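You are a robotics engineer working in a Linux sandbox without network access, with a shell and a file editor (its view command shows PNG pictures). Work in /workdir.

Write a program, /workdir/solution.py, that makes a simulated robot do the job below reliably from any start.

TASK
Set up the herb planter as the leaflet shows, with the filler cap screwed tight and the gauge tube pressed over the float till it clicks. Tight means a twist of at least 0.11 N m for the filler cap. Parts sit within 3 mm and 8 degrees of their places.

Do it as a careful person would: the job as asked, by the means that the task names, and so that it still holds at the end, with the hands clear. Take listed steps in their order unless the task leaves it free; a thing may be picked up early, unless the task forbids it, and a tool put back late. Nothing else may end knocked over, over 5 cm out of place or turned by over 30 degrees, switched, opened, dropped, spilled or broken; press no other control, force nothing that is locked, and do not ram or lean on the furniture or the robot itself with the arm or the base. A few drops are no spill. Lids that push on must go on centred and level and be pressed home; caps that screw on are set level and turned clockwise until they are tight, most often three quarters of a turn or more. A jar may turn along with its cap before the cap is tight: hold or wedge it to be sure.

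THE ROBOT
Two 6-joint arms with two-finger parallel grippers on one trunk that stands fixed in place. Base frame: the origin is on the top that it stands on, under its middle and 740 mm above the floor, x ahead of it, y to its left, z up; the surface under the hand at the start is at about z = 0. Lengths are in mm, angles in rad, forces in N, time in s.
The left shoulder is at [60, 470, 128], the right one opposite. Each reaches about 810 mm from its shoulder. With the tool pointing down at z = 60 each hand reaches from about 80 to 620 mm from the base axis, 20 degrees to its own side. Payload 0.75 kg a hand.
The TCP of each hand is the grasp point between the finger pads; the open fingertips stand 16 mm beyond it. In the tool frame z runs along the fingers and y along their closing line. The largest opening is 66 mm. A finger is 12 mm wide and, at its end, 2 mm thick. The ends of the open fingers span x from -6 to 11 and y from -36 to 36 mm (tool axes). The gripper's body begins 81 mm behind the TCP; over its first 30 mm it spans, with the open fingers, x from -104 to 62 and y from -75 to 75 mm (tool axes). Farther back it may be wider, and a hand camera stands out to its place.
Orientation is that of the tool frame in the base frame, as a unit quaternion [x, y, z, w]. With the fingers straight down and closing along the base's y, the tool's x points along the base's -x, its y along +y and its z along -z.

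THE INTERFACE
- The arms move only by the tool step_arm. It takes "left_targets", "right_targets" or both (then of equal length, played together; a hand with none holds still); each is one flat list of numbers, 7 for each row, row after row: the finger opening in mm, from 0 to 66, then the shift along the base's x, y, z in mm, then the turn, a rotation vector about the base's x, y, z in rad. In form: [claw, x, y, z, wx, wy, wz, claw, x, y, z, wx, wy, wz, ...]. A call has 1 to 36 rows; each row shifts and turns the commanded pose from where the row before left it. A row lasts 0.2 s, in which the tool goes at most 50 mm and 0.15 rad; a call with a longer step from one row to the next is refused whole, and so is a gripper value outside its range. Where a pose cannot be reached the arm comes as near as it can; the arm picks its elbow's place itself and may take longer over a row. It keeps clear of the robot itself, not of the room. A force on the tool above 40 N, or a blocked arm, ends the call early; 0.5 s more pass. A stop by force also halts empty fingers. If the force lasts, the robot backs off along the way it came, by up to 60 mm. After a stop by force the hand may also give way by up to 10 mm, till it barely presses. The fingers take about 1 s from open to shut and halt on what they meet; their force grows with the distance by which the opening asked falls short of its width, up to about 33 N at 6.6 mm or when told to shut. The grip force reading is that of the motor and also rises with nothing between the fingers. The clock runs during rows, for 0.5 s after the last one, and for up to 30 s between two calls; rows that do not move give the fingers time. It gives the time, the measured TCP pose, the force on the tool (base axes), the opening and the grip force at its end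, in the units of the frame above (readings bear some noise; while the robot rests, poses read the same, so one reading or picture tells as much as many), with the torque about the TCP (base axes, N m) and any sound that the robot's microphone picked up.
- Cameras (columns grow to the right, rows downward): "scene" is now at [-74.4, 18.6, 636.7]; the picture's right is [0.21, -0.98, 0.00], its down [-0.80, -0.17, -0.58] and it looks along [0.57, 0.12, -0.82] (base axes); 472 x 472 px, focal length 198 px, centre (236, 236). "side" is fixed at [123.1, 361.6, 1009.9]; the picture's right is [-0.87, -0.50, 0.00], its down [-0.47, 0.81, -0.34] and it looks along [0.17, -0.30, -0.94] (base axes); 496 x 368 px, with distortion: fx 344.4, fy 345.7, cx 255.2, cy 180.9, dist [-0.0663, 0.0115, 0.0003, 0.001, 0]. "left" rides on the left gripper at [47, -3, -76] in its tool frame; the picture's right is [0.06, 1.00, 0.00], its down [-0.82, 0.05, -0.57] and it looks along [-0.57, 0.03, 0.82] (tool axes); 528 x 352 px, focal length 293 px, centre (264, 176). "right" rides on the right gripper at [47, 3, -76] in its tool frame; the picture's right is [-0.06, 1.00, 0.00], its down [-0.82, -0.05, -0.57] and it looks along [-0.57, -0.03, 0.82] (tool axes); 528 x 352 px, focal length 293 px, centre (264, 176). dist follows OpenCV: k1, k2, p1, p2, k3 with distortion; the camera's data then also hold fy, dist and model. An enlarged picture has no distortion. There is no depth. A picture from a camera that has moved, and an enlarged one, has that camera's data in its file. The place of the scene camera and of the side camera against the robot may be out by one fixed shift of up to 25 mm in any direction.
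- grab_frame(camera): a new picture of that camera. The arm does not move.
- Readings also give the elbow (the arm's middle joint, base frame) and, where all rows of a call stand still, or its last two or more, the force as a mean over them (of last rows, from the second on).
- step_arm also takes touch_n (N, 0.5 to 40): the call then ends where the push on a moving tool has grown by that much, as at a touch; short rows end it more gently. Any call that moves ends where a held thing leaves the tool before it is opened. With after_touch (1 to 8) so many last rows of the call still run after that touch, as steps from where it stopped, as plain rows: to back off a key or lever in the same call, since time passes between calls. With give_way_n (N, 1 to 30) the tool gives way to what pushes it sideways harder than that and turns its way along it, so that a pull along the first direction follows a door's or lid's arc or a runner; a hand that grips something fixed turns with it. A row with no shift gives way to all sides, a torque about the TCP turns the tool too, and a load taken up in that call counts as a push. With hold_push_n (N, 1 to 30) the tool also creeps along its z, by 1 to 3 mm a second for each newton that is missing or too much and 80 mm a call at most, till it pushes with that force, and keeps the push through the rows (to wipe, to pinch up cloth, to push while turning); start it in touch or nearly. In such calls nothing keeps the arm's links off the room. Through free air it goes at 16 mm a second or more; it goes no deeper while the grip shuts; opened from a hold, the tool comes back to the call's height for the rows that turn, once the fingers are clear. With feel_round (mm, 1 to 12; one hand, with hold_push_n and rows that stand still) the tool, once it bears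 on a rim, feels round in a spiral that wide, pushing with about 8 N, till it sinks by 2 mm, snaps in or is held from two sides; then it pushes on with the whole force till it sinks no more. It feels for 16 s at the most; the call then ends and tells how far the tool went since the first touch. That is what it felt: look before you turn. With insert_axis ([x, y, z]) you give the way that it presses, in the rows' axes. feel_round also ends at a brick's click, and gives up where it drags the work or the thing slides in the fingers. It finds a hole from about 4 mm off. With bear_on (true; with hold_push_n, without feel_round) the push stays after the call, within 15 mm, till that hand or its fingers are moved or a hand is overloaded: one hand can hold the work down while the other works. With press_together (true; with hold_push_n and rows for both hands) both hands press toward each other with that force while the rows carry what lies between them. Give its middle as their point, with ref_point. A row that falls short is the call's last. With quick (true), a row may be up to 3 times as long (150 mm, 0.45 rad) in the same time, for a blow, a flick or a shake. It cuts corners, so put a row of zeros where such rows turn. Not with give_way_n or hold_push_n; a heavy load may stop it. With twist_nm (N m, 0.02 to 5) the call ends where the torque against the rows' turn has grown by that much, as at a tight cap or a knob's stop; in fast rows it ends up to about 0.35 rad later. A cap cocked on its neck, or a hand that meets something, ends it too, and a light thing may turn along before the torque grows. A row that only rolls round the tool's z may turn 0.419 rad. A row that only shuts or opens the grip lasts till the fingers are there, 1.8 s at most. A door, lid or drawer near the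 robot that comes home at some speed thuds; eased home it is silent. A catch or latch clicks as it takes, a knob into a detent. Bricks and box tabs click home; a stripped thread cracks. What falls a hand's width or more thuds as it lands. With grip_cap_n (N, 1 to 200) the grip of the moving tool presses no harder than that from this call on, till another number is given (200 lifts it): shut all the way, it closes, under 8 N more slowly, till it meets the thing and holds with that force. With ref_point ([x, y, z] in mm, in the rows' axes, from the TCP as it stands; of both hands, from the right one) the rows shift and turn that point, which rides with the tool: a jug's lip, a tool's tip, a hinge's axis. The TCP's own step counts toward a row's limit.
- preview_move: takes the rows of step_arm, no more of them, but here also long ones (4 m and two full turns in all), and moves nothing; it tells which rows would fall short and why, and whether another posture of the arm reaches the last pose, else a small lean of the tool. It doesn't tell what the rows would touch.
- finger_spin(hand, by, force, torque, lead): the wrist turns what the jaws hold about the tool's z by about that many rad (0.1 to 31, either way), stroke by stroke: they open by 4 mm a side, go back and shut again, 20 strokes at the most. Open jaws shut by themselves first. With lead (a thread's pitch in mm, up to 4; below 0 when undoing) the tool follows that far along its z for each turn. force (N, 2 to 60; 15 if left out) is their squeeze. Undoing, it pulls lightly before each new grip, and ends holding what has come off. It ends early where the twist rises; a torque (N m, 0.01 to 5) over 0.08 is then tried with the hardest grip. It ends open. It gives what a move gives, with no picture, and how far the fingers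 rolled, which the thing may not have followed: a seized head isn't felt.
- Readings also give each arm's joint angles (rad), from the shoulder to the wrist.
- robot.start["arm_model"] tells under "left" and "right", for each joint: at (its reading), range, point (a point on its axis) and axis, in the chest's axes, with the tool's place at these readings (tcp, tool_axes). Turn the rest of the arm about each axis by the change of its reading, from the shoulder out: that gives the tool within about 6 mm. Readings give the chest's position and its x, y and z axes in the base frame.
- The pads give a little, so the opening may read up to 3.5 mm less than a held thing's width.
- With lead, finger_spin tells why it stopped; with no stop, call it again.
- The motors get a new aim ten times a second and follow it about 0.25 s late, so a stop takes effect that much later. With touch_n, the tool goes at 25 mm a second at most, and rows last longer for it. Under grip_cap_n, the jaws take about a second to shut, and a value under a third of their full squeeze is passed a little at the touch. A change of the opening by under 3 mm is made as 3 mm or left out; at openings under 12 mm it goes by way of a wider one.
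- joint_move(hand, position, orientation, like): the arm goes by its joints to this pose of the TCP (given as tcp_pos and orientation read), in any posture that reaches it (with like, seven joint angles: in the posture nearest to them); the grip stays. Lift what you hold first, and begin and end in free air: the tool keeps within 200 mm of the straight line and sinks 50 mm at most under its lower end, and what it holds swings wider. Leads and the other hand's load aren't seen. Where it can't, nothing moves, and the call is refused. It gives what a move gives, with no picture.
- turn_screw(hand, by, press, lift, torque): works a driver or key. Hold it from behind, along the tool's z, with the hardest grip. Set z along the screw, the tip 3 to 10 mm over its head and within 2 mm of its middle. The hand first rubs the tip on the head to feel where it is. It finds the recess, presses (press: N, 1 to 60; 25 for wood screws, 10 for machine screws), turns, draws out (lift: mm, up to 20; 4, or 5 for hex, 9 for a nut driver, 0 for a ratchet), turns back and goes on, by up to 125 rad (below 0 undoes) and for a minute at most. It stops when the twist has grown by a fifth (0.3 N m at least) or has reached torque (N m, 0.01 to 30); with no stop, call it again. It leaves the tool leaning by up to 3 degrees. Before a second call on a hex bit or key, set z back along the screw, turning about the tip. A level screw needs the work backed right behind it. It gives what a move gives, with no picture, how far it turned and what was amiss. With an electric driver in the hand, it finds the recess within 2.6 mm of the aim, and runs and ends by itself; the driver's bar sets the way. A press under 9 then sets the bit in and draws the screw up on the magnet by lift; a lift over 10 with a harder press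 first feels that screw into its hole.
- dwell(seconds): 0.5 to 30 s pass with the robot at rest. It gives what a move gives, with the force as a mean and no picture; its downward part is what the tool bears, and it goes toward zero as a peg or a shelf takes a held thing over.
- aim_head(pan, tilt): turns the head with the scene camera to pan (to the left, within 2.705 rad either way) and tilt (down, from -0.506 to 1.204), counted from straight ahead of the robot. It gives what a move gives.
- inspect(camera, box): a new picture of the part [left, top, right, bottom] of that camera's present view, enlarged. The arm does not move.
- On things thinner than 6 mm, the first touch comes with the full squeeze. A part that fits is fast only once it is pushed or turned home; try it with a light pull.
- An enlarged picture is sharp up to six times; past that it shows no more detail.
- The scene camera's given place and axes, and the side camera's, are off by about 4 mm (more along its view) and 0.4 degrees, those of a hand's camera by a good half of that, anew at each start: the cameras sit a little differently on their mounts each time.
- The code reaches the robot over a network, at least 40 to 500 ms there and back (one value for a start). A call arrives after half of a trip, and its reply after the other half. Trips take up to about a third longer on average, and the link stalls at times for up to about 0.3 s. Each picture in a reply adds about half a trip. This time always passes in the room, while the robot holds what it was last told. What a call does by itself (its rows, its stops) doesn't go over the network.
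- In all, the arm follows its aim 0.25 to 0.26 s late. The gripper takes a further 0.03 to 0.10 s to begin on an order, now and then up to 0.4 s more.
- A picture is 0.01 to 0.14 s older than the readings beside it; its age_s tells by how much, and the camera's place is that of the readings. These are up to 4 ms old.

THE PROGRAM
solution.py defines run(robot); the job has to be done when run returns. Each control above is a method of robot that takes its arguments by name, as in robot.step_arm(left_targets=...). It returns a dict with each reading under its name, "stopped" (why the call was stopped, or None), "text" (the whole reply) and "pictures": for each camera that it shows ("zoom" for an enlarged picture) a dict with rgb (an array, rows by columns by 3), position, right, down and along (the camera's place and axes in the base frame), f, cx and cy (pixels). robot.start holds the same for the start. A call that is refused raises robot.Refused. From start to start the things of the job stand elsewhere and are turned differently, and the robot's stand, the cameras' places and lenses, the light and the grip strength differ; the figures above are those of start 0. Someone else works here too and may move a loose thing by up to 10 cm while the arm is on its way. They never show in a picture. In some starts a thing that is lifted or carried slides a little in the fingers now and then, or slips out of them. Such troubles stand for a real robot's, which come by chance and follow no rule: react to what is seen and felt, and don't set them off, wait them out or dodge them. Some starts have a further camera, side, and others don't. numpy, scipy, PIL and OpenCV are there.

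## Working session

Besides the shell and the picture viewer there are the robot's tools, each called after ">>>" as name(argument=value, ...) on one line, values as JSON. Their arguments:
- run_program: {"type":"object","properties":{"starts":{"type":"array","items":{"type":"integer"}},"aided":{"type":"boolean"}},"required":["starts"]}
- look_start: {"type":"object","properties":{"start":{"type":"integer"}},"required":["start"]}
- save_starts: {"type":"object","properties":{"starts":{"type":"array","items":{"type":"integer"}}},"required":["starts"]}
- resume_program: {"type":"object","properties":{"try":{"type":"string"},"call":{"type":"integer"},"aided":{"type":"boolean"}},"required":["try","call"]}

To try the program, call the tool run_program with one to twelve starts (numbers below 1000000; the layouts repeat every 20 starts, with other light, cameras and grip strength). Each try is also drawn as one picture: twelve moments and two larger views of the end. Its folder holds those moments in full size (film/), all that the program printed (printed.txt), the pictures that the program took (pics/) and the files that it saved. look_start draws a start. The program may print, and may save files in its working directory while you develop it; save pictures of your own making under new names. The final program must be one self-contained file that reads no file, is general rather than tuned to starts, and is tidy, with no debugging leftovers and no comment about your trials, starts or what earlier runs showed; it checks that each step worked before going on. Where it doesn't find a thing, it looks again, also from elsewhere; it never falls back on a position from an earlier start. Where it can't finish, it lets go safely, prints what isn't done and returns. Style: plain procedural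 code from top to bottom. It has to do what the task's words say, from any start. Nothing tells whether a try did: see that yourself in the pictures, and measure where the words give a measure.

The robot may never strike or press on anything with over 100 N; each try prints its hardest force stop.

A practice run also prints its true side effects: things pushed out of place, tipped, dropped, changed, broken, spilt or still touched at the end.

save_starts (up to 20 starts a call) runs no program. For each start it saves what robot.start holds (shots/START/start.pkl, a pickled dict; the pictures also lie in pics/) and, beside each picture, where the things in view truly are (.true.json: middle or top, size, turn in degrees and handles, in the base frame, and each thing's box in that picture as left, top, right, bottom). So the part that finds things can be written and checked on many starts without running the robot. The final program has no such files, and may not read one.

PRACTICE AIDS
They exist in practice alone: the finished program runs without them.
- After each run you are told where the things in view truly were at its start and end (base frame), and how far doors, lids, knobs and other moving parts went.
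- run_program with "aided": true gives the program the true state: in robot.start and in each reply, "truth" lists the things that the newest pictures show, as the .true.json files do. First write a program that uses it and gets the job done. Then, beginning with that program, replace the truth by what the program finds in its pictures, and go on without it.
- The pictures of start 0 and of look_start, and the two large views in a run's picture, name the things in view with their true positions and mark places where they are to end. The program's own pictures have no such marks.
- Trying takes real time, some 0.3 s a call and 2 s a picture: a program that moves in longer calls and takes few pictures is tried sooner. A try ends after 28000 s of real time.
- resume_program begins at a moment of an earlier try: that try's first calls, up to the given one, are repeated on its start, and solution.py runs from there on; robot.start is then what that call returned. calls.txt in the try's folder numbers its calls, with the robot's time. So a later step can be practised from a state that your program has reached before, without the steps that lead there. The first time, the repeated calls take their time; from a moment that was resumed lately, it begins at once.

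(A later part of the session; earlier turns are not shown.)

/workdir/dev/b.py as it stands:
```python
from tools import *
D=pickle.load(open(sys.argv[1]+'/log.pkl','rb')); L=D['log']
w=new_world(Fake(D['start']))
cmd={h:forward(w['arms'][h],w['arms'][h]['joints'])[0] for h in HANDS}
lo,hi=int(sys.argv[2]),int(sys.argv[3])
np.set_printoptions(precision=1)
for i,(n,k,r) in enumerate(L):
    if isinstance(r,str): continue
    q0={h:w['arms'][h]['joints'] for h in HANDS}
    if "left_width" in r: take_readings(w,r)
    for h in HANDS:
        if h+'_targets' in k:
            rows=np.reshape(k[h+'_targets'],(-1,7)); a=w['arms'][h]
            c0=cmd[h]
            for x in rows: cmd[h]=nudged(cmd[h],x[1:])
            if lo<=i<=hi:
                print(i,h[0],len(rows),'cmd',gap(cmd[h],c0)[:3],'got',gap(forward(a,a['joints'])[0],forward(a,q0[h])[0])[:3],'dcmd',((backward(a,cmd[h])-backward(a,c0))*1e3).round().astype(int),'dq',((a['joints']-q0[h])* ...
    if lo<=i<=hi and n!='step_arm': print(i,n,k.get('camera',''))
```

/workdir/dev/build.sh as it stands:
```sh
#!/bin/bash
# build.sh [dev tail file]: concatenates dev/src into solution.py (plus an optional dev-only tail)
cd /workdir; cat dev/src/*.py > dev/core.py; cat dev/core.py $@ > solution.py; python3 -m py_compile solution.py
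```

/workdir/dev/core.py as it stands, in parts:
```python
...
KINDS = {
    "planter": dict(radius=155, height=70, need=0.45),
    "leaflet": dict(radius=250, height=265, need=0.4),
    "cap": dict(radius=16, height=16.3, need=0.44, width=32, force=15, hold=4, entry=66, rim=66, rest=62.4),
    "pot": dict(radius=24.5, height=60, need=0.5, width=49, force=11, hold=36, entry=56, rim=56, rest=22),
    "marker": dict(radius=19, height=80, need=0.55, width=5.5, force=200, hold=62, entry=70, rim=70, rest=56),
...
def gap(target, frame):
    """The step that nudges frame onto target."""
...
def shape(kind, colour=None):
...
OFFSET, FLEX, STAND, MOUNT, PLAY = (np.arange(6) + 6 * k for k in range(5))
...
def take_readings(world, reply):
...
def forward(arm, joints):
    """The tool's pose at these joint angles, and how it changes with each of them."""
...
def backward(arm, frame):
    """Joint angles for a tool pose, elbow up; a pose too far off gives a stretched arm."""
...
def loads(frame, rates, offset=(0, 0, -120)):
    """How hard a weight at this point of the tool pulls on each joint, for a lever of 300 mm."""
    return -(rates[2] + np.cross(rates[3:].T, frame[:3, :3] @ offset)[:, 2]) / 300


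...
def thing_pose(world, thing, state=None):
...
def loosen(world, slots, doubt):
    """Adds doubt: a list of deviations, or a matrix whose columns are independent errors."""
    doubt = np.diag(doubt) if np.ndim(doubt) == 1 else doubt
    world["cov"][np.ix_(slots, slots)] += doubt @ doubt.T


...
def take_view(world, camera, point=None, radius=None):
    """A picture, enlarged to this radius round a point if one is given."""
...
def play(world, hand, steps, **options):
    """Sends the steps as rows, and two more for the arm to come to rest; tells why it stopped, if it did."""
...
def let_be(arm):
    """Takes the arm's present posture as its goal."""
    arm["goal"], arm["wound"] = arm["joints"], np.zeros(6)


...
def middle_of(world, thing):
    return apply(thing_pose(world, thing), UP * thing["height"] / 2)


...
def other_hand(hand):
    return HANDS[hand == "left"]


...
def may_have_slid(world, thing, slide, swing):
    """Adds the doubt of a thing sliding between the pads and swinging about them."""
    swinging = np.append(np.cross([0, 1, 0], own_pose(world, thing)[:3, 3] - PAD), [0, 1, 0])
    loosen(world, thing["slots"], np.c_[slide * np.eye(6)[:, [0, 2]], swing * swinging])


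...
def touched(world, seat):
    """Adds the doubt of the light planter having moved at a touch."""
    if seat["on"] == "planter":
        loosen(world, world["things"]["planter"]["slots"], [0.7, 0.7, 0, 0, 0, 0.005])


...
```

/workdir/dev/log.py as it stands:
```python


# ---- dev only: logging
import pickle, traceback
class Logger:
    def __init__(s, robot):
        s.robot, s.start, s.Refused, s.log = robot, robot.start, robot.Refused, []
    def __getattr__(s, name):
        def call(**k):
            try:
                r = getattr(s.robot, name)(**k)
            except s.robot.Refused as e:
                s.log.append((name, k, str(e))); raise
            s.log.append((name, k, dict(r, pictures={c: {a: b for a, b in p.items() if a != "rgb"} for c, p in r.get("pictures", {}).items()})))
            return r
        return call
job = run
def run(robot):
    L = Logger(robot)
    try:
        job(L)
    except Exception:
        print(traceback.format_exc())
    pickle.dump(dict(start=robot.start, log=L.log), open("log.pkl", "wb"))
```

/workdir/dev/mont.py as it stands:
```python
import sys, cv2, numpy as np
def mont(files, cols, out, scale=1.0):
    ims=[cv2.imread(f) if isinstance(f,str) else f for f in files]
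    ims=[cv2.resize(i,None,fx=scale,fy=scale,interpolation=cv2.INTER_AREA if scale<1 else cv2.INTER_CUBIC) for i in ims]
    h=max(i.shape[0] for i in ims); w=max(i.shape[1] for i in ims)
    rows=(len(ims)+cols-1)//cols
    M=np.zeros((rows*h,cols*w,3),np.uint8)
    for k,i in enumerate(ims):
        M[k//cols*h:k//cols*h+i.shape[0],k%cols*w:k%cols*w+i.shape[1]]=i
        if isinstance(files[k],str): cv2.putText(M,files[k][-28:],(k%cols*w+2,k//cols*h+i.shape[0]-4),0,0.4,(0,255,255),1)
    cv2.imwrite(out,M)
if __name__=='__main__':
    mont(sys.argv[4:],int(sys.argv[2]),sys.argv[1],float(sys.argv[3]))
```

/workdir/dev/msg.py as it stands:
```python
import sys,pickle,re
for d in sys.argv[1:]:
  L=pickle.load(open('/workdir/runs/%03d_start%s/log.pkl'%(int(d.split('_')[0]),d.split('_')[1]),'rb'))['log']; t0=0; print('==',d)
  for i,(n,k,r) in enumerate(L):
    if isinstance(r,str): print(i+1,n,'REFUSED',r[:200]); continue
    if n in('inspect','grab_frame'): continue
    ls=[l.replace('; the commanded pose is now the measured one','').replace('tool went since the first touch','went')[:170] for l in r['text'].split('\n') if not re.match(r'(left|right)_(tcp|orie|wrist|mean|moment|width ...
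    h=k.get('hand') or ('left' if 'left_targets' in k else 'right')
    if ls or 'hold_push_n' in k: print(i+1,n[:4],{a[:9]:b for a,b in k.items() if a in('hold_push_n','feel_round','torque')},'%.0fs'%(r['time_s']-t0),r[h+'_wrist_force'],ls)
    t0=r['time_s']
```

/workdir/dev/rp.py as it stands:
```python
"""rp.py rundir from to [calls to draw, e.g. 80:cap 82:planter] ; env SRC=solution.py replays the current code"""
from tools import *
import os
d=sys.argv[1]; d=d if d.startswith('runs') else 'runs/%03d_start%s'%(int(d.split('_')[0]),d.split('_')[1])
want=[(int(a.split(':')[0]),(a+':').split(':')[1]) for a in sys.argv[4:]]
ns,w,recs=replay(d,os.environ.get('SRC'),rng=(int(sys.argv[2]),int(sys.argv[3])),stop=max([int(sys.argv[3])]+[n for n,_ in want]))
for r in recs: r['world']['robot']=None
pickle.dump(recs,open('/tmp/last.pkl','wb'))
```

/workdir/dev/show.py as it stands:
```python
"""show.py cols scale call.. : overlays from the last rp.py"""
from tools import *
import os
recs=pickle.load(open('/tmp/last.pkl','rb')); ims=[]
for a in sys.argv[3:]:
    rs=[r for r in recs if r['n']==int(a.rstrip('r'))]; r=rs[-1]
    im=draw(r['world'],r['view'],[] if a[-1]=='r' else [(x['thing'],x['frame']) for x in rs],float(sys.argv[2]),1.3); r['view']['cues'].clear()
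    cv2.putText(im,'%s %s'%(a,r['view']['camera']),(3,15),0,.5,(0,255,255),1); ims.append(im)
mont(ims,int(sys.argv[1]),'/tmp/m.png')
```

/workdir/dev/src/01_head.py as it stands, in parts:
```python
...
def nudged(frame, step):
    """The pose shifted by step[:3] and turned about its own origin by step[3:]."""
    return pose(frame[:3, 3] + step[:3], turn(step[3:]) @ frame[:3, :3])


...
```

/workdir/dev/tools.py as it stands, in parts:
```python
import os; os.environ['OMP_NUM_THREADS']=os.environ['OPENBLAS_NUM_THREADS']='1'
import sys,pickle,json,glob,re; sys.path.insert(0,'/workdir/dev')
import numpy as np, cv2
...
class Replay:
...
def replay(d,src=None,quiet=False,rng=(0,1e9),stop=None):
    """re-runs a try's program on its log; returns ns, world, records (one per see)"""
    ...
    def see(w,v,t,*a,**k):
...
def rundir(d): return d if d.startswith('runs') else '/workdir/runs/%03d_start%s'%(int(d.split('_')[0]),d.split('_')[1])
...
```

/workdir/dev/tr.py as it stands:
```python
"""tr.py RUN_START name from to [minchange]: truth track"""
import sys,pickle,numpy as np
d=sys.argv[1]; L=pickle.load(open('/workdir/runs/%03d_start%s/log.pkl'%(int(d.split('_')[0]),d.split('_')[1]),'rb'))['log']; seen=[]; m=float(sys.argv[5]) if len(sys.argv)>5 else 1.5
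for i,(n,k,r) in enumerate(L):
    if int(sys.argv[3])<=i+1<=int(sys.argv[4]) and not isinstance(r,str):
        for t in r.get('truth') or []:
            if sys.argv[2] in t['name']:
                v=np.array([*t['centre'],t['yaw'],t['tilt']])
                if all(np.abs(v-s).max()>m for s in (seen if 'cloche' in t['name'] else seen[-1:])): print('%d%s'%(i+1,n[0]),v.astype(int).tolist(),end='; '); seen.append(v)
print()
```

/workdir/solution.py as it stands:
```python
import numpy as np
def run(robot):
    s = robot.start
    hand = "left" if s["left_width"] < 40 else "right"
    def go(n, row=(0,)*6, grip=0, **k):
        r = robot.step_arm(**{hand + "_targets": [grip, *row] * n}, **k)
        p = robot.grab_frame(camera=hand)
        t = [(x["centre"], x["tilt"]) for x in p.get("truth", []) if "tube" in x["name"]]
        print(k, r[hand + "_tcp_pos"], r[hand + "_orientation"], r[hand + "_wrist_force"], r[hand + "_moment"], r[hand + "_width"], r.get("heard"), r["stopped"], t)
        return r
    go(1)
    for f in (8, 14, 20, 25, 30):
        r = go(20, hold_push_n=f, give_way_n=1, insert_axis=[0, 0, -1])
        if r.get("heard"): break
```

```bash
cd /workdir && cat > dev/res.py <<'EOF'
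"""res.py RUN CALL tail.py : solution.py = core + world as of that call + tail (defines go(world)) + log"""
from tools import *
import base64,zlib,subprocess
d,n,tail=sys.argv[1],int(sys.argv[2]),sys.argv[3]; f=f'/workdir/ds/w_{d}_{n}.pkl'
if not os.path.exists(f):
    ns,w,_=replay(rundir(d),quiet=True,stop=n)
    w=dict(w,robot=None,reply=None,lens={c:{k:v for k,v in p.items() if k!='rgb'}|dict(shape=p['rgb'].shape) for c,p in w['lens'].items()})
    w['things']={k:{a:b for a,b in t.items() if a!='pieces' and a not in KINDS[t['kind']]} for k,t in w['things'].items()}
    w['arms']={k:{a:b for a,b in t.items() if a not in('pieces','shaped')} for k,t in w['arms'].items()}
    pickle.dump(w,open(f,'wb'))
blob=base64.b64encode(zlib.compress(open(f,'rb').read())).decode()
open('/tmp/load.py','w').write(f'''
import pickle,zlib,base64
def new_world(robot):
    w=pickle.loads(zlib.decompress(base64.b64decode("{blob}"))); w["robot"]=robot
    for p in w["lens"].values(): p["rgb"]=np.zeros(p["shape"])
    for n,t in w["things"].items(): t.update(KINDS[t["kind"]],pieces=shape(t["kind"],n.split()[0]))
    take_readings(w,robot.start)
    for a in w["arms"].values(): let_be(a)
    return w
def run(robot):
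    np.set_printoptions(precision=1,suppress=True,linewidth=200)
    go(new_world(robot))
''')
subprocess.run(['dev/build.sh','/tmp/load.py',tail,'dev/log.py'],cwd='/workdir')
EOF
cat > dev/t5.py <<'EOF'
def go(world):
    tube, planter = world["things"]["tube"], world["things"]["planter"]
    hand = tube["on"]; arm = world["arms"][hand]
    q0 = arm["joints"]; F0, J = forward(arm, q0)
    def report(tag):
        r = world["reply"]
        loosen(world, arm["slots"][PLAY], [0.004] * 6); may_have_slid(world, tube, 0.3, 0.02); touched(world, dict(on="planter"))
        for c in (other_hand(hand), hand):
            v = take_view(world, c, middle_of(world, tube), 70); see(world, v, planter); see(world, v, tube)
        t = [x["tilt"] for x in world["robot"].log[-1][2].get("truth", []) if "tube" in x["name"]]
        P = thing_pose(world, tube)
        print(tag, "dq", ((arm["joints"] - q0) * 1e3).round(), "dx", gap(forward(arm, arm["joints"])[0], F0)[:3], "F", r[hand + "_wrist_force"], "tau", J.T @ np.r_[np.array(r[hand + "_wrist_force"]) / 1000, r[hand + "_moment"]], "lean", np.degrees(P[:2, 2]), t, "z%.1f" % P[2, 3], r.get("heard"))
    report("0")
    cmd = F0
    for k in range(9):
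        step = np.array([0, 0, -3.0, 0, 0, 0]) + gap(F0, forward(arm, arm["joints"])[0]) * [1, 1, 0, 1, 1, 1]
        cmd = nudged(cmd, step)
        if play(world, hand, [step / 2] * 2): break
        report(str(((backward(arm, cmd) - q0) * 1e3).round()))
        if world["reply"][hand + "_wrist_force"][2] > 29: break
EOF
python3 dev/res.py 14_9 532 dev/t5.py
```

```text
END diverged at 532 step_arm of 532
```

>>> resume_program(try="014_start9", call=532, aided=true)

```text
start 9: the program ran to its end; ended at 790 s after 29 calls; force stops 0; side effects: planter gauge is still touched; picture: runs/016_start9/film.png
truly, at the start (base frame, mm): herb planter middle [381.0, 84.0, 35.0], turned -92.0 degrees; orange basil pot middle [364.0, 366.0, 35.0], turned -92.0 degrees; orange basil marker middle [282.0, 464.0, 45.0], turned -92.0 degrees; small cloche middle [449.0, -160.0, 37.0], turned -92.0 degrees; blue parsley pot middle [279.0, 369.0, 35.0], turned -92.0 degrees; blue parsley marker middle [452.0, 459.0, 45.0], turned -92.0 degrees; small cloche middle [364.0, -158.0, 37.0], turned -92.0 degrees; yellow chives pot middle [449.0, 364.0, 35.0], turned -92.0 degrees; yellow chives marker middle [367.0, 461.0, 45.0], turned -92.0 degrees; small cloche middle [279.0, -156.0, 37.0], turned -92.0 degrees; red-tipped float middle [361.0, -253.0, 35.0], turned -92.0 degrees; gauge tube middle [446.0, -255.0, 38.0], turned -92.0 degrees; filler cap middle [277.0, -251.0, 13.0], turned -92.0 degrees; grey parts tray middle [363.0, -198.0, 8.0], turned -92.0 degrees; grey parts tray middle [366.0, 406.0, 10.0], turned -92.0 degrees; planter leaflet middle [635.0, 19.0, 133.0], turned -89.0 degrees
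truly, at the end (base frame, mm): herb planter middle [370.0, 82.0, 35.0], turned -96.0 degrees; orange basil pot middle [366.0, 189.0, 52.0], turned -98.0 degrees; orange basil marker middle [418.0, 183.0, 96.0], turned -96.0 degrees; small cloche middle [352.0, 50.0, 88.0], turned -41.0 degrees; blue parsley pot middle [357.0, 118.0, 52.0], turned -100.0 degrees; blue parsley marker middle [410.0, 114.0, 96.0], turned -96.0 degrees; small cloche middle [357.0, 118.0, 88.0], turned -41.0 degrees; yellow chives pot middle [351.0, 50.0, 52.0], turned -100.0 degrees; yellow chives marker middle [403.0, 44.0, 96.0], turned -96.0 degrees; small cloche middle [371.0, 187.0, 93.0], turned -63.0 degrees; red-tipped float middle [387.0, -30.0, 74.0], turned -80.0 degrees; gauge tube middle [387.0, -30.0, 89.0], turned -81.0 degrees; filler cap middle [332.0, -24.0, 65.0], turned -37.0 degrees; grey parts tray middle [363.0, -198.0, 8.0], turned -92.0 degrees; planter leaflet middle [635.0, 19.0, 133.0], turned -89.0 degrees; grey parts tray middle [364.0, 406.0, 10.0], turned -91.0 degrees
0 dq [0. 0. 0. 0. 0. 0.] dx [0. 0. 0.] F [-4.2, -4.8, 4.1] tau [ 0.3 -2.1  0.2  0.1  1.  -0. ] lean [1.9 2.4] [3] z57.9 None
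[-0.  2.  7. -0. -9.  0.] dq [0. 0. 0. 0. 0. 0.] dx [0. 0. 0.] F [-4.7, -4.2, 6.3] tau [ 0.7 -3.1 -0.5  0.2  1.1  0. ] lean [2.  2.5] [3] z58.3 None
[ -0.   4.  14.  -0. -18.   0.] dq [ 0.  1.  0.  0. -8.  0.] dx [0.7 1.3 0. ] F [-2.9, -3.0, 9.5] tau [ 0.3 -4.8 -2.   0.1  0.6 -0. ] lean [3.1 4.1] [5] z58.6 None
[ -0.   5.  20.  -0. -18.   0.] dq [  2.   1.   4.  -3. -19.   0.] dx [ 1.3  2.3 -0.5] F [-0.2, -0.9, 9.5] tau [-0.2 -5.  -3.  -0.  -0.3  0. ] lean [3.7 5.1] [6] z58.2 None
[ -2.   7.  24.   3. -10.   1.] dq [  1.   0.   6.  -3. -21.   4.] dx [ 1.3  2.3 -0.8] F [0.4, 0.4, 13.1] tau [-0.  -7.1 -4.7 -0.1 -0.8 -0. ] lean [3.6 5.1] [6] z58.0 None
[-3. 10. 27.  6. -0. -3.] dq [  0.  -1.   7.   0. -21.   0.] dx [ 1.3  1.8 -0.7] F [1.5, 3.2, 14.7] tau [ 0.4 -8.2 -6.2  0.  -1.7 -0. ] lean [3.8 4.9] [6] z57.9 None
[-3. 14. 28.  5. 10. -3.] dq [ -0.  -1.   7.   2. -15.  -3.] dx [ 0.4  1.1 -0.9] F [1.1, 3.2, 16.0] tau [ 0.6 -9.1 -6.8  0.2 -1.9  0. ] lean [3.2 4. ] [5] z57.7 None
[-3. 19. 29.  4. 13.  0.] dq [ -0.  -2.   7.  -0. -10.   4.] dx [ 0.2  0.2 -0.9] F [1.1, 2.5, 15.6] tau [ 0.3 -8.8 -6.5  0.1 -1.7  0. ] lean [2.9 3.4] [4] z57.5 None
[-3. 23. 30.  3. 12. -3.] dq [ -1.  -2.   7.   2. -10.   2.] dx [ 0.1  0.2 -0.9] F [1.8, 1.6, 17.4] tau [-0.3 -9.9 -7.1 -0.1 -1.8  0. ] lean [2.8 3.2] [4] z57.4 None
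[-3. 28. 31.  1. 11. -5.] dq [-1. -1.  7.  4.  2.  0.] dx [-1.5 -1.5 -2. ] F [-0.9, -2.1, 19.2] tau [ -0.3 -10.6  -6.4  -0.1  -0.8   0. ] lean [0.7 0.1] [0] z56.3 snap
```

```bash
cd /workdir; python3 dev/tr.py 14_9 cloche 300 545 2.5; python3 dev/rp.py 14_9 385 440 | cut -c1-200
```

```text
300s [449, -160, 37, -92, 0]; 300s [364, -158, 37, -92, 0]; 300s [279, -156, 37, -92, 0]; 308s [285, -219, 37, -91, 0]; 310s [288, -245, 37, -91, 0]; 322s [288, -246, 68, -91, 0]; 324s [287, -246, 190, -91, 0]; 325s [176, -1, 191, -57, 0]; 326s [178, -1, 47, -56, 0]; 330s [178, -1, 37, -56, 0]; 332s [178, -1, 32, -56, 0]; 350s [179, 1, 59, -56, 0]; 352s [179, 1, 191, -56, 0]; 353s [364, 188, 193, -31, 1]; 354s [364, 188, 130, -32, 0]; 358s [365, 189, 120, -31, 0]; 360s [366, 188, 116, -31, 0]; 363s [365, 188, 95, -31, 0]; 364s [365, 189, 88, -31, 0]; 384s [364, -157, 66, -92, 0]; 386s [363, -158, 191, -91, 0]; 387s [179, 0, 190, -66, 0]; 388s [178, -1, 46, -66, 1]; 392s [177, 0, 38, -65, 0]; 394s [177, 0, 32, -65, 0]; 412s [177, 1, 59, -65, 0]; 415s [356, 121, 193, -41, 0]; 416s [359, 119, 131, -41, 1]; 420s [356, 118, 120, -41, 0]; 422s [358, 119, 115, -41, 0]; 424s [357, 118, 95, -41, 1]; 425s [357, 118, 88, -41, 0]; 444s [449, -159, 64, -92, 0]; 446s [449, -159, 192, -92, 0]; 447s [350, 49, 193, -40, 1]; 448s [350, 51, 118, -40, 1]; 455s [349, 50, 115, -41, 0]; 457s [349, 50, 102, -41, 0]; 461s [351, 50, 88, -41, 0]; 529s [372, 187, 93, -63, 12]; 

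385 right: cloche 2 0.65 s0 0.2mm | z34.2 l0.4 err [1.8 1.1 0.2] tilt 0
389 scene: NO cloche 2 0.67 s-1 0.0mm | z14.9 l0.2 err [1.9 0.7 0.9] tilt 1
390 left: cloche 2 0.79 s2 1.3mm | z14.5 l0.6 err [2.1 0.5 0.5] tilt 1
391 right: cloche 2 0.77 s6 0.5mm | z14.4 l0.5 err [2.1 0.7 0.4] tilt 1
393 right: cloche 2 0.75 s1 0.2mm | z5.7 l0.2 err [ 1.8  0.5 -0.3] tilt 0
395 left: cloche 2 0.82 s1 0.6mm | z-0.2 l0.2 err [ 2.3  0.8 -0.2] tilt 0
396 right: cloche 2 0.63 s2 0.1mm | z-0.2 l0.2 err [ 2.3  0.9 -0.2] tilt 0
401 right: cloche 2 0.75 s1 1.4mm | z-1.1 l0.2 err [ 2.7  0.8 -1.1] tilt 0
406 left: cloche 2 0.61 s1 0.7mm | z-1.1 l0.3 err [ 2.5  0.6 -1.1] tilt 0
408 left: cloche 2 0.67 s1 0.3mm | z-1.2 l0.3 err [ 2.5  0.5 -1.2] tilt 0
410 left: cloche 2 0.66 s6 0.6mm | z-0.8 l0.2 err [ 2.5  0.6 -0.8] tilt 0
413 left: cloche 2 0.63 s7 1.2mm | z25.4 l0.4 err [ 2.3  0.2 -1.6] tilt 0
417 scene: planter 0.90 s2 0.1mm | cloche 2 0.58 s1 0.4mm | z97.7 l0.5 at [-34.9 -13.2] err [ 2.5  0.8 -1.3] tilt 1
418 right: planter 0.84 s10 1.6mm | cloche 2 0.76 s14 1.7mm | z98.8 l0.5 at [-34.8 -14.2] err [ 1.6  0.5 -0.2] tilt 1
419 left: planter 0.89 s3 0.6mm | cloche 2 0.58 s6 0.1mm | z98.7 l0.4 at [-34.9 -14.1] err [ 1.7  0.7 -0.3] tilt 1
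421 left: planter 0.92 s2 0.3mm | cloche 2 0.54 s2 0.6mm | z87.3 l0.7 at [-33.5 -16.5] err [ 2.2  1.1 -0.7] tilt 0
423 left: planter 0.90 s23 1.8mm | cloche 2 0.53 s0 0.0mm | z82.2 l0.3 at [-36.8 -15.4] err [ 1.6  2.7 -0.8] tilt 0
426 right: planter 0.92 s1 0.2mm | cloche 2 0.42 s7 1.3mm | z54.2 l0.3 at [-34.4 -16.7] err [ 1.5  1.2 -1.8] tilt 0
427 left: planter 0.93 s16 1.6mm | cloche 2 0.68 s4 0.3mm | z54.8 l1.1 at [-34.1 -16.7] err [ 1.6  0.8 -1.2] tilt 0
432 left: planter 0.97 s6 1.0mm | cloche 2 0.75 s4 2.6mm | z54.7 l0.6 at [-32.8 -15.6] err [ 1.7  0.8 -1.3] tilt 0
433 right: planter 0.88 s5 0.5mm | cloche 2 0.71 s11 1.7mm | z56.1 l0.2 at [-33.4 -16.5] err [1.4 1.1 0.1] tilt 0
434 scene: planter 0.91 s3 0.3mm | cloche 2 0.74 s3 0.1mm | z56.1 l0.3 at [-33.5 -16.6] err [1.4 1.  0.1] tilt 0
438 right: cloche 3 0.83 s2 1.0mm | z5.0 l0.1 err [1.8 1.1 0. ] tilt 0
440 right: cloche 3 0.77 s2 0.5mm | z5.0 l0.1 err [1.8 1.1 0. ] tilt 0
END diverged at 440 step_arm of 440

skips 0
```

```bash
cd /workdir && python3 dev/tr.py 14_9 "herb planter" 364 545 0.5; python3 dev/tr.py 14_9 cloche 460 545 0.5;  python3 dev/tr.py 14_9 "basil pot" 360 545 0.5; echo; echo == 5;  python3 dev/tr.py 14_5 cloche 380 800 4.5;  python3 dev/tr.py 14_5 "herb planter" 380 800 0.5; echo == 7; python3 dev/tr.py 14_7 cloche 380 900 4.5; python3 dev/msg.py 14_7 | grep -v fing | cut -c1-150
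```

```text
364s [370, 82, 35, -96, 0]; 534s [370, 83, 35, -96, 0]; 535s [371, 83, 35, -96, 0]; 
460s [350, 50, 101, -41, 0]; 460s [357, 118, 88, -41, 0]; 460s [364, 188, 88, -31, 0]; 461s [351, 50, 88, -41, 0]; 529s [372, 187, 93, -63, 12]; 532s [371, 187, 93, -63, 12]; 533s [352, 50, 88, -41, 0]; 533s [371, 187, 93, -63, 11]; 535s [358, 119, 88, -41, 0]; 535s [372, 188, 93, -63, 11]; 536s [371, 188, 93, -63, 11]; 
360s [365, 188, 52, -93, 0]; 529s [366, 189, 52, -98, 0]; 535s [366, 190, 52, -98, 0]; 

== 5
380i [445, -150, 37, -90, 0]; 380i [187, 126, 114, -51, 0]; 380i [275, -150, 37, -90, 0]; 381s [187, 127, 94, -51, 0]; 382s [187, 127, 88, -51, 0]; 401s [274, -149, 67, -91, 0]; 403s [274, -149, 192, -91, 0]; 404s [176, 0, 193, -78, 0]; 405s [177, 0, 47, -78, 1]; 409s [176, 0, 38, -78, 0]; 411s [176, 0, 32, -78, 0]; 429s [176, 0, 59, -78, 1]; 432s [257, 118, 192, -54, 0]; 433s [257, 119, 129, -54, 0]; 437s [257, 117, 121, -54, 0]; 439s [257, 118, 113, -54, 0]; 441s [257, 118, 95, -54, 1]; 442s [257, 119, 89, -54, 1]; 461s [443, -150, 64, -90, 0]; 463s [443, -150, 195, -90, 0]; 464s [178, 0, 190, -63, 0]; 465s [179, 1, 47, -63, 0]; 469s [177, -1, 38, -63, 0]; 471s [177, 0, 32, -63, 0]; 489s [177, 1, 58, -63, 1]; 492s [327, 111, 193, -39, 0]; 493s [327, 111, 131, -39, 0]; 497s [326, 112, 117, -39, 0]; 503s [328, 111, 95, -39, 0]; 504s [327, 112, 88, -39, 0]; 637s [325, 117, 88, -37, 0]; 653s [320, 115, 99, -38, 4]; 653s [179, 128, 91, -50, 4]; 653s [249, 121, 95, -53, 4]; 655s [335, 116, 154, -39, 24]; 655s [207, 132, 101, -52, 24]; 655s [271, 125, 127, -54, 24]; 656s [390, 124, 95, -57, 17]; 656s [247, 130, 95, -48, 18]; 656s [308, 134, 88, -65, 0]; 
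380i [294, 131, 35, -6, 0]; 637s [291, 135, 35, -5, 0]; 653s [289, 134, 44, -5, 4]; 655s [326, 142, 95, -6, 24]; 656s [345, 145, 35, -7, 0]; 
== 7
380i [445, -150, 37, -90, 0]; 380i [360, -150, 37, -90, 0]; 380i [190, 169, 113, -14, 0]; 381s [189, 169, 95, -14, 0]; 382s [190, 168, 90, -14, 0]; 403s [360, -149, 65, -90, 0]; 405s [359, -149, 191, -90, 0]; 406s [177, -4, 194, -58, 1]; 407s [182, 2, 45, -58, 1]; 411s [176, -3, 36, -58, 0]; 434s [178, 0, 59, -58, 1]; 437s [257, 166, 191, -42, 0]; 438s [261, 166, 125, -42, 0]; 442s [259, 171, 125, -38, 1]; 446s [260, 170, 118, -38, 0]; 448s [259, 170, 100, -38, 0]; 449s [259, 169, 91, -38, 2]; 469s [261, 168, 131, -35, 2]; 473s [262, 161, 123, -37, 1]; 478s [262, 161, 117, -39, 1]; 483s [261, 161, 100, -40, 2]; 488s [263, 160, 93, -40, 13]; 510s [261, 160, 190, -38, 1]; 511s [262, 158, 130, -38, 0]; 517s [259, 172, 122, -43, 1]; 528s [262, 155, 99, -42, 7]; 532s [263, 153, 96, -37, 21]; 536s [246, 160, 128, -37, 14]; 537s [246, 161, 193, -38, 14]; 538s [258, 164, 193, -22, 14]; 539s [261, 163, 131, -21, 14]; 544s [259, 165, 125, -21, 14]; 549s [260, 163, 118, -22, 6]; 555s [258, 163, 96, -21, 6]; 556s [259, 163, 91, -22, 6]; 560s [259, 166, 88, -23, 0]; 573s [259, 167, 117, -22, 0]; 575s [259, 165, 193, -22, 0]; 576s [259, 162, 133, -23, 2]; 580s [260, 157, 123, -23, 1]; 589s [263, 160, 100, -24, 1]; 590s [263, 157, 99, -24, 6]; 594s [264, 161, 93, -21, 12]; 615s [260, 159, 190, 1, 0]; 616s [261, 160, 131, 1, 0]; 620s [259, 161, 123, 2, 0]; 624s [260, 160, 115, 1, 1]; 629s [261, 160, 100, 1, 1]; 634s [258, 160, 94, 0, 13]; 
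== 14_7
291 step {'hold_push': 4, 'feel_roun': 4} 9s [1.4, -0.7, 0.7] ['the left went: [-1.6, -6.1, -14.1]', 'stopped in row 2 (left hand): it sank and bears 
488 step {'hold_push': 4, 'feel_roun': 4} 7s [-0.8, -0.3, 2.0] ['the left went: [2.4, 1.5, -5.7]', 'stopped in row 2 (left hand): it sank and bears ag
532 step {'hold_push': 4, 'feel_roun': 4} 17s [4.0, 1.5, 6.9] ['the left went: [1.9, -3.6, -3.8]']
594 step {'hold_push': 4, 'feel_roun': 4} 18s [-2.0, 0.4, 5.6] ['the left went: [-0.5, 4.5, -5.5]']
634 step {'hold_push': 4, 'feel_roun': 4} 8s [0.4, 0.3, 5.0] ['the left went: [-4.7, 0.3, -6.6]', 'stopped in row 2 (left hand): it sank and bears aga
```

```bash
cd /workdir && python3 dev/rp.py 14_7 434 500 | cut -c1-200
```

```text
435 left: cloche 2 0.71 s3 0.7mm | z27.2 l0.8 err [1.8 1.5 0.2] tilt 1
439 scene: planter 0.95 s1 0.1mm | cloche 2 0.53 s6 1.7mm | z91.7 l0.3 at [-34.5 -17.5] err [ 0.2  2.2 -1.3] tilt 0
440 right: planter 0.93 s2 1.5mm | cloche 2 0.69 s30/0.70 s2 1.8mm | z92.3 l1.0 at [-33.9 -16.2] err [ 0.7  3.  -0.7] tilt 0
441 left: planter 0.79 s1 0.4mm | cloche 2 0.56 s11 4.4mm | z90.0 l0.1 at [-33.1 -19.7] err [ 1.5 -0.  -3. ] tilt 0
445 left: planter 0.79 s0 0.1mm | cloche 2 0.58 s1 0.6mm | z88.2 l0.3 at [-35.5 -17.1] err [ 2.1 -0.2 -3.8] tilt 0
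447 left: planter 0.75 s0 0.1mm | cloche 2 0.58 s0 0.2mm | z82.1 l0.2 at [-34.1 -15.4] err [ 1.5  0.3 -3.9] tilt 0
450 right: NO planter 0.41 s-1 0.0mm | cloche 2 0.56 s1 0.5mm | z55.1 l0.2 at [-34.9 -15.6] err [ 1.7  1.  -3.9] tilt 2
451 left: NO planter 0.65 s-1 0.0mm | cloche 2 0.60 s6 0.9mm | z55.3 l0.8 at [-34.5 -16.4] err [ 1.8  0.7 -3.7] tilt 2
456 left: planter 0.91 s6 1.5mm | cloche 2 0.74 s3 2.3mm | z54.4 l0.7 at [-33.6 -16.7] err [ 1.1  2.  -1.6] tilt 0
457 right: NO planter 0.37 s-1 0.0mm | cloche 2 0.63 s7 3.1mm | z52.1 l0.6 at [-33.  -17.4] err [ 1.6  1.2 -3.9] tilt 0
458 scene: planter 0.96 s5 0.8mm | cloche 2 0.56 s32/0.64 s3 4.3mm | z52.7 l1.4 at [-31.  -13.6] err [ 3.7  3.5 -3.3] tilt 0
460 left: cloche 2 0.85 s20 4.9mm | z55.7 l0.6 at [-33.9 -15.6] err [ 1.1  2.5 -0.3] tilt 0
462 left: cloche 2 0.86 s4 0.5mm | z55.6 l0.7 at [-34.  -15.7] err [ 1.   2.4 -0.4] tilt 0
464 left: cloche 2 0.68 s4 0.4mm | z55.5 l0.6 at [-34.1 -15.8] err [ 0.9  2.4 -0.5] tilt 0
467 left: cloche 2 0.43 s4 1.2mm | z85.3 l1.8 at [-34.5 -16.4] err [ 0.4  1.3 -0.7] tilt 0
470 scene: planter 0.95 s0 0.0mm | cloche 2 0.48 s3 0.9mm | z98.9 l0.5 at [-34.6 -15.6] err [-0.2  2.  -0.1] tilt 2
471 right: planter 0.75 s95/0.76 s3 8.1mm | cloche 2 0.70 s44/0.68 s1 3.4mm | z96.1 l2.4 at [-36.2  -8.3] err [ 0.8  0.9 -2.9] tilt 2
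472 left: NO planter 0.41 s-1 0.0mm | cloche 2 0.46 s5 0.7mm | z95.5 l1.9 at [-36.1  -8.6] err [ 0.8  0.8 -3.5] tilt 2
475 left: NO planter 0.43 s-1 0.0mm | cloche 2 0.48 s11 1.0mm | z86.2 l0.5 at [-35.7 -16.6] err [ 1.3 -0.2 -3.8] tilt 0
476 scene: planter 0.60 s3 1.7mm | NO cloche 2 0.37 s-1 0.0mm | z86.3 l0.5 at [-34.2 -16.4] err [ 1.2 -0.2 -3.7] tilt 0
477 right: planter 0.94 s16 1.5mm | cloche 2 0.55 s6 1.6mm | z86.7 l0.6 at [-36.  -15.6] err [ 0.2  0.4 -3.3] tilt 0
480 left: NO planter 0.07 s-1 0.0mm | cloche 2 0.50 s3 0.6mm | z81.5 l0.6 at [-34.9 -17.2] err [-0.   0.4 -3.5] tilt 1
481 scene: planter 0.59 s3 0.2mm | NO cloche 2 0.39 s-1 0.0mm | z81.5 l0.6 at [-34.8 -17.2] err [-0.1  0.3 -3.5] tilt 1
482 right: planter 0.92 s6 0.3mm | cloche 2 0.53 s3 0.8mm | z81.6 l0.1 at [-35.2 -16.6] err [-0.4  0.6 -3.4] tilt 1
485 right: planter 0.96 s10 1.3mm | cloche 2 0.46 s9 0.8mm | z62.4 l1.2 at [-33.  -22.7] err [ 1.1 -2.8 -4.6] tilt 6
486 left: NO planter 0.38 s-1 0.0mm | NO cloche 2 0.35 s-1 0.0mm | z62.4 l1.2 at [-33.  -22.7] err [ 1.1 -2.8 -4.6] tilt 6
489 right: planter 0.95 s5 0.6mm | NO cloche 2 0.26 s-1 0.0mm | z56.7 l1.9 at [-29.5 -24.2] err [ 2.6 -4.7 -4.3] tilt 13
490 left: NO planter 0.45 s-1 0.0mm | NO cloche 2 0.30 s-1 0.0mm | z56.7 l1.9 at [-29.5 -24.2] err [ 2.6 -4.7 -4.3] tilt 13
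491 left: NO cloche 2 0.24 s-1 0.0mm | z56.7 l1.9 at [-29.5 -24.2] err [ 2.6 -4.7 -4.3] tilt 13
496 left: NO planter - 0.0mm | cloche 2 0.79 s16 6.8mm | z53.8 l1.4 at [-34.6 -11.2] err [-0.2  1.3 -2.2] tilt 0
497 right: planter 0.96 s11 0.7mm | cloche 2 0.61 s2 1.1mm | z52.7 l1.3 at [-34.3 -10.6] err [-0.3  1.  -3.3] tilt 0
498 scene: planter 0.64 s12 0.7mm | cloche 2 0.63 s56/0.74 s2 3.9mm | z53.1 l1.7 at [-31.3  -7.7] err [ 2.6  3.1 -2.9] tilt 0
500 left: cloche 2 0.81 s7 4.4mm | z56.1 l1.6 at [-34.1  -8.9] err [0.1 2.  0.1] tilt 0
END diverged at 500 step_arm of 500

skips 0
```

```bash
cd /workdir && python3 dev/show.py 3 1.2 440 441 451 457 458 471
```

```text
(no output)
```

View /tmp/m.png

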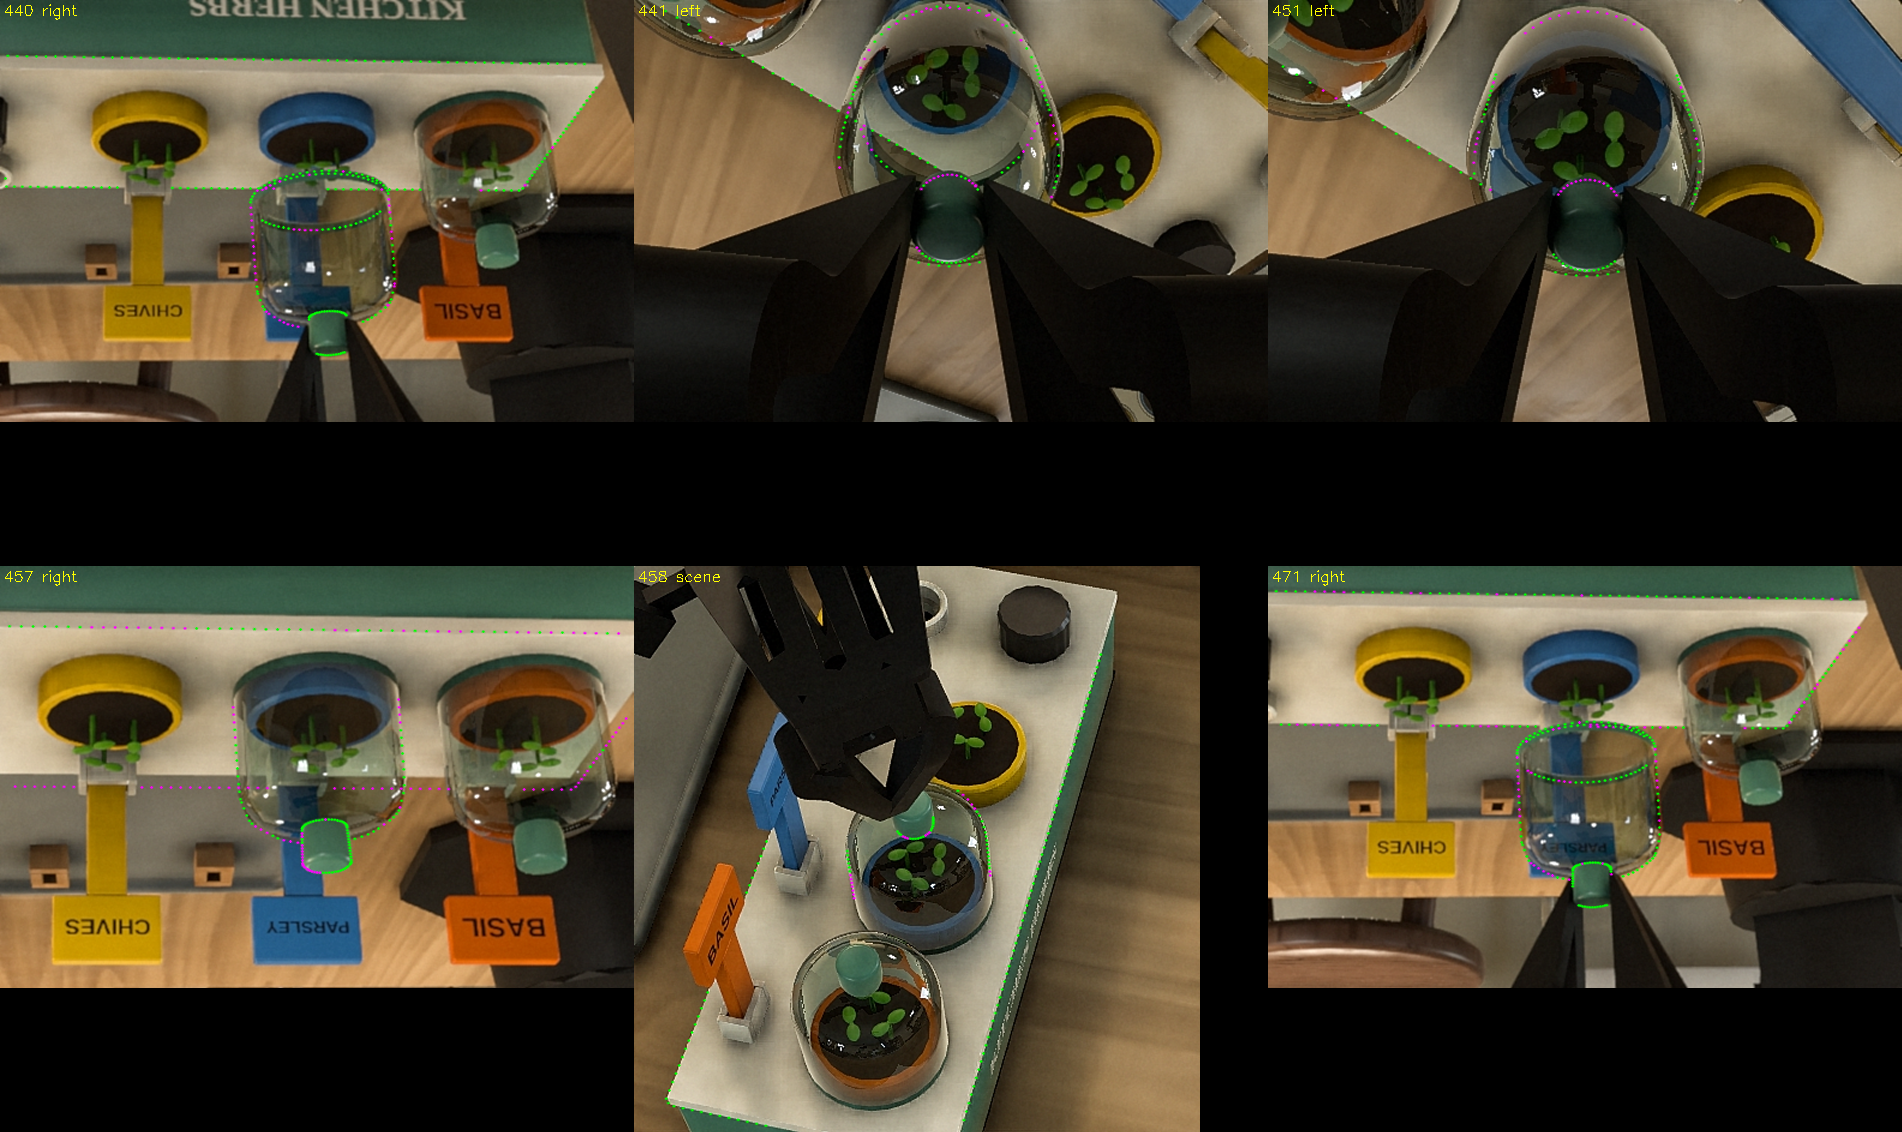

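```bash
cd /workdir; python3 dev/msg.py 14_1 | grep -v fing | cut -c1-170; python3 dev/tr.py 14_1 "basil marker" 100 400 0.5 | cut -c1-1500
```

```text
== 14_1
238 step {'hold_push': 4, 'feel_roun': 4} 9s [1.2, -0.1, -0.3] ['the left went: [8.8, -2.9, -14.2]', 'stopped in row 2 (left hand): it sank and bears again, or is held fr
100f [273, 450, 45, -84, 0]; 223s [274, 450, 45, -84, 0]; 224s [273, 450, 76, -84, 0]; 226s [274, 451, 150, -84, 0]; 227s [416, 216, 151, -97, 0]; 228s [417, 217, 124, -98, 0]; 232s [417, 217, 116, -98, 0]; 234s [418, 215, 110, -98, 0]; 237s [418, 216, 111, -98, 0]; 238s [430, 211, 96, -98, 1]; 242s [427, 211, 96, -98, 5]; 243s [415, 213, 73, -99, 93]; 
```

```bash
cd /workdir && python3 dev/rp.py 14_1 226 250 | cut -c1-200; python3 dev/b.py runs/014_start1 232 246 | cut -c1-220; python3 dev/show.py 3 1.1 233 239 240 245r 246r 247r
```

```text
229 scene: planter 0.94 s2 0.0mm | orangeM 0.93 s2 0.5mm | z84.2 l0.2 at [-105.1   37.5] err [ 1.9 -1.7  0.2] tilt 0
230 right: planter 0.95 s2 0.0mm | orangeM 0.85 s7 0.6mm | z84.7 l0.2 at [-105.    37.2] err [ 1.7 -1.8  0.7] tilt 0
231 left: planter 0.94 s3 0.3mm | orangeM 0.88 s2 0.1mm | z84.7 l0.2 at [-105.    37.2] err [ 1.7 -1.7  0.7] tilt 0
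233 left: planter 0.94 s1 0.2mm | orangeM 0.91 s1 0.0mm | z76.6 l0.2 at [-105.1   37.6] err [ 2.  -1.7  0.6] tilt 0
235 right: planter 0.96 s1 0.3mm | orangeM 0.88 s23 1.3mm | z69.6 l0.3 at [-104.1   38.8] err [ 2.2 -0.9 -0.4] tilt 0
236 left: planter 0.92 s28 1.2mm | orangeM 0.88 s33/0.87 s0 1.4mm | z70.2 l0.6 at [-104.4   38.5] err [ 2.  -0.8  0.2] tilt 0
239 right: planter 0.90 s2 0.4mm | orangeM 0.83 s13 3.4mm | z56.4 l2.3 at [-98.7  51.5] err [ 1.5 -2.8  0.3] tilt 1
240 left: planter 0.79 s11 1.2mm | orangeM 0.89 s38/0.88 s1 2.7mm | z56.3 l1.3 at [-101.4   52. ] err [ 2.  -1.5  0.3] tilt 1
245 left: planter 0.94 s1 0.9mm | NO orangeM - 0.0mm | z56.0 l0.0 at [-105.   37.] err [ 3.7  1.7 23. ] tilt 93
246 right: planter 0.78 s2 0.3mm | NO orangeM - 0.0mm | z56.0 l0.0 at [-105.   37.] err [ 3.4  1.8 23. ] tilt 93
247 scene: planter 0.93 s5 0.5mm | NO orangeM 0.10 s-1 0.0mm | z56.0 l0.0 at [-105.   37.] err [ 3.6  2.2 23. ] tilt 93
247>> orange marker: it did not stay where it was set; trying again
END diverged at 250 inspect of 250

skips 0
232 inspect left
233 l 7 cmd [ -0.1   0.  -12.2] got [ 1.5 -1.3 -6.2] dcmd [  0   9  28  -1 -36   5] dq [  0   6  12  -3 -25   7] lag [-12   3  37  12 -49  -9] F [-1  1 13] 
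234 inspect right
235 inspect left
236 l 3 cmd [ 2.2 -1.7 13.1] got [-0.8  0.3  1. ] dcmd [ -2 -15 -22   3  15  -3] dq [ 0  0 -3 -2  9  2] lag [-14 -11  18  17 -43 -14] F [-2  1 -1] 
237 l 2 cmd [0. 0. 0.] got [ 10.8  -4.6 -15.1] dcmd [0 0 0 0 0 0] dq [  5  38  -4  -2 -50   9] lag [-19 -49  22  19   7 -23] F [1 0 0] stopped in row 2 (left hand): it sank and bears again, or is held from two sides; the
238 inspect right
239 inspect left
240 l 3 cmd [0. 0. 0.] got [ 0.3 -0.2 -0. ] dcmd [0 0 0 0 0 0] dq [ 0  0  0  0 -2  0] lag [-19 -49  22  19   8 -23] F [ 2 -2  1] 
241 l 3 cmd [0. 0. 0.] got [ 0.4 -0.3 -0.3] dcmd [0 0 0 0 0 0] dq [ 0  0  2  0 -5  0] lag [-19 -49  20  19  13 -23] F [ 1 -2  1] 
242 l 8 cmd [ 0.2  9.7 55.7] got [-1.   9.9 46.4] dcmd [  17  -51 -114    6  147   -4] dq [ 17 -42 -96   6 144  -2] lag [-18 -58   3  19  17 -25] F [ 0  0 -2] 
243 l 3 cmd [0. 0. 0.] got [0.3 1.3 1.1] dcmd [0 0 0 0 0 0] dq [ 2  0 -3  1  6 -2] lag [-20 -58   6  18  11 -23] F [ 0 -1 -1] 
244 inspect left
245 inspect right
246 inspect scene
```

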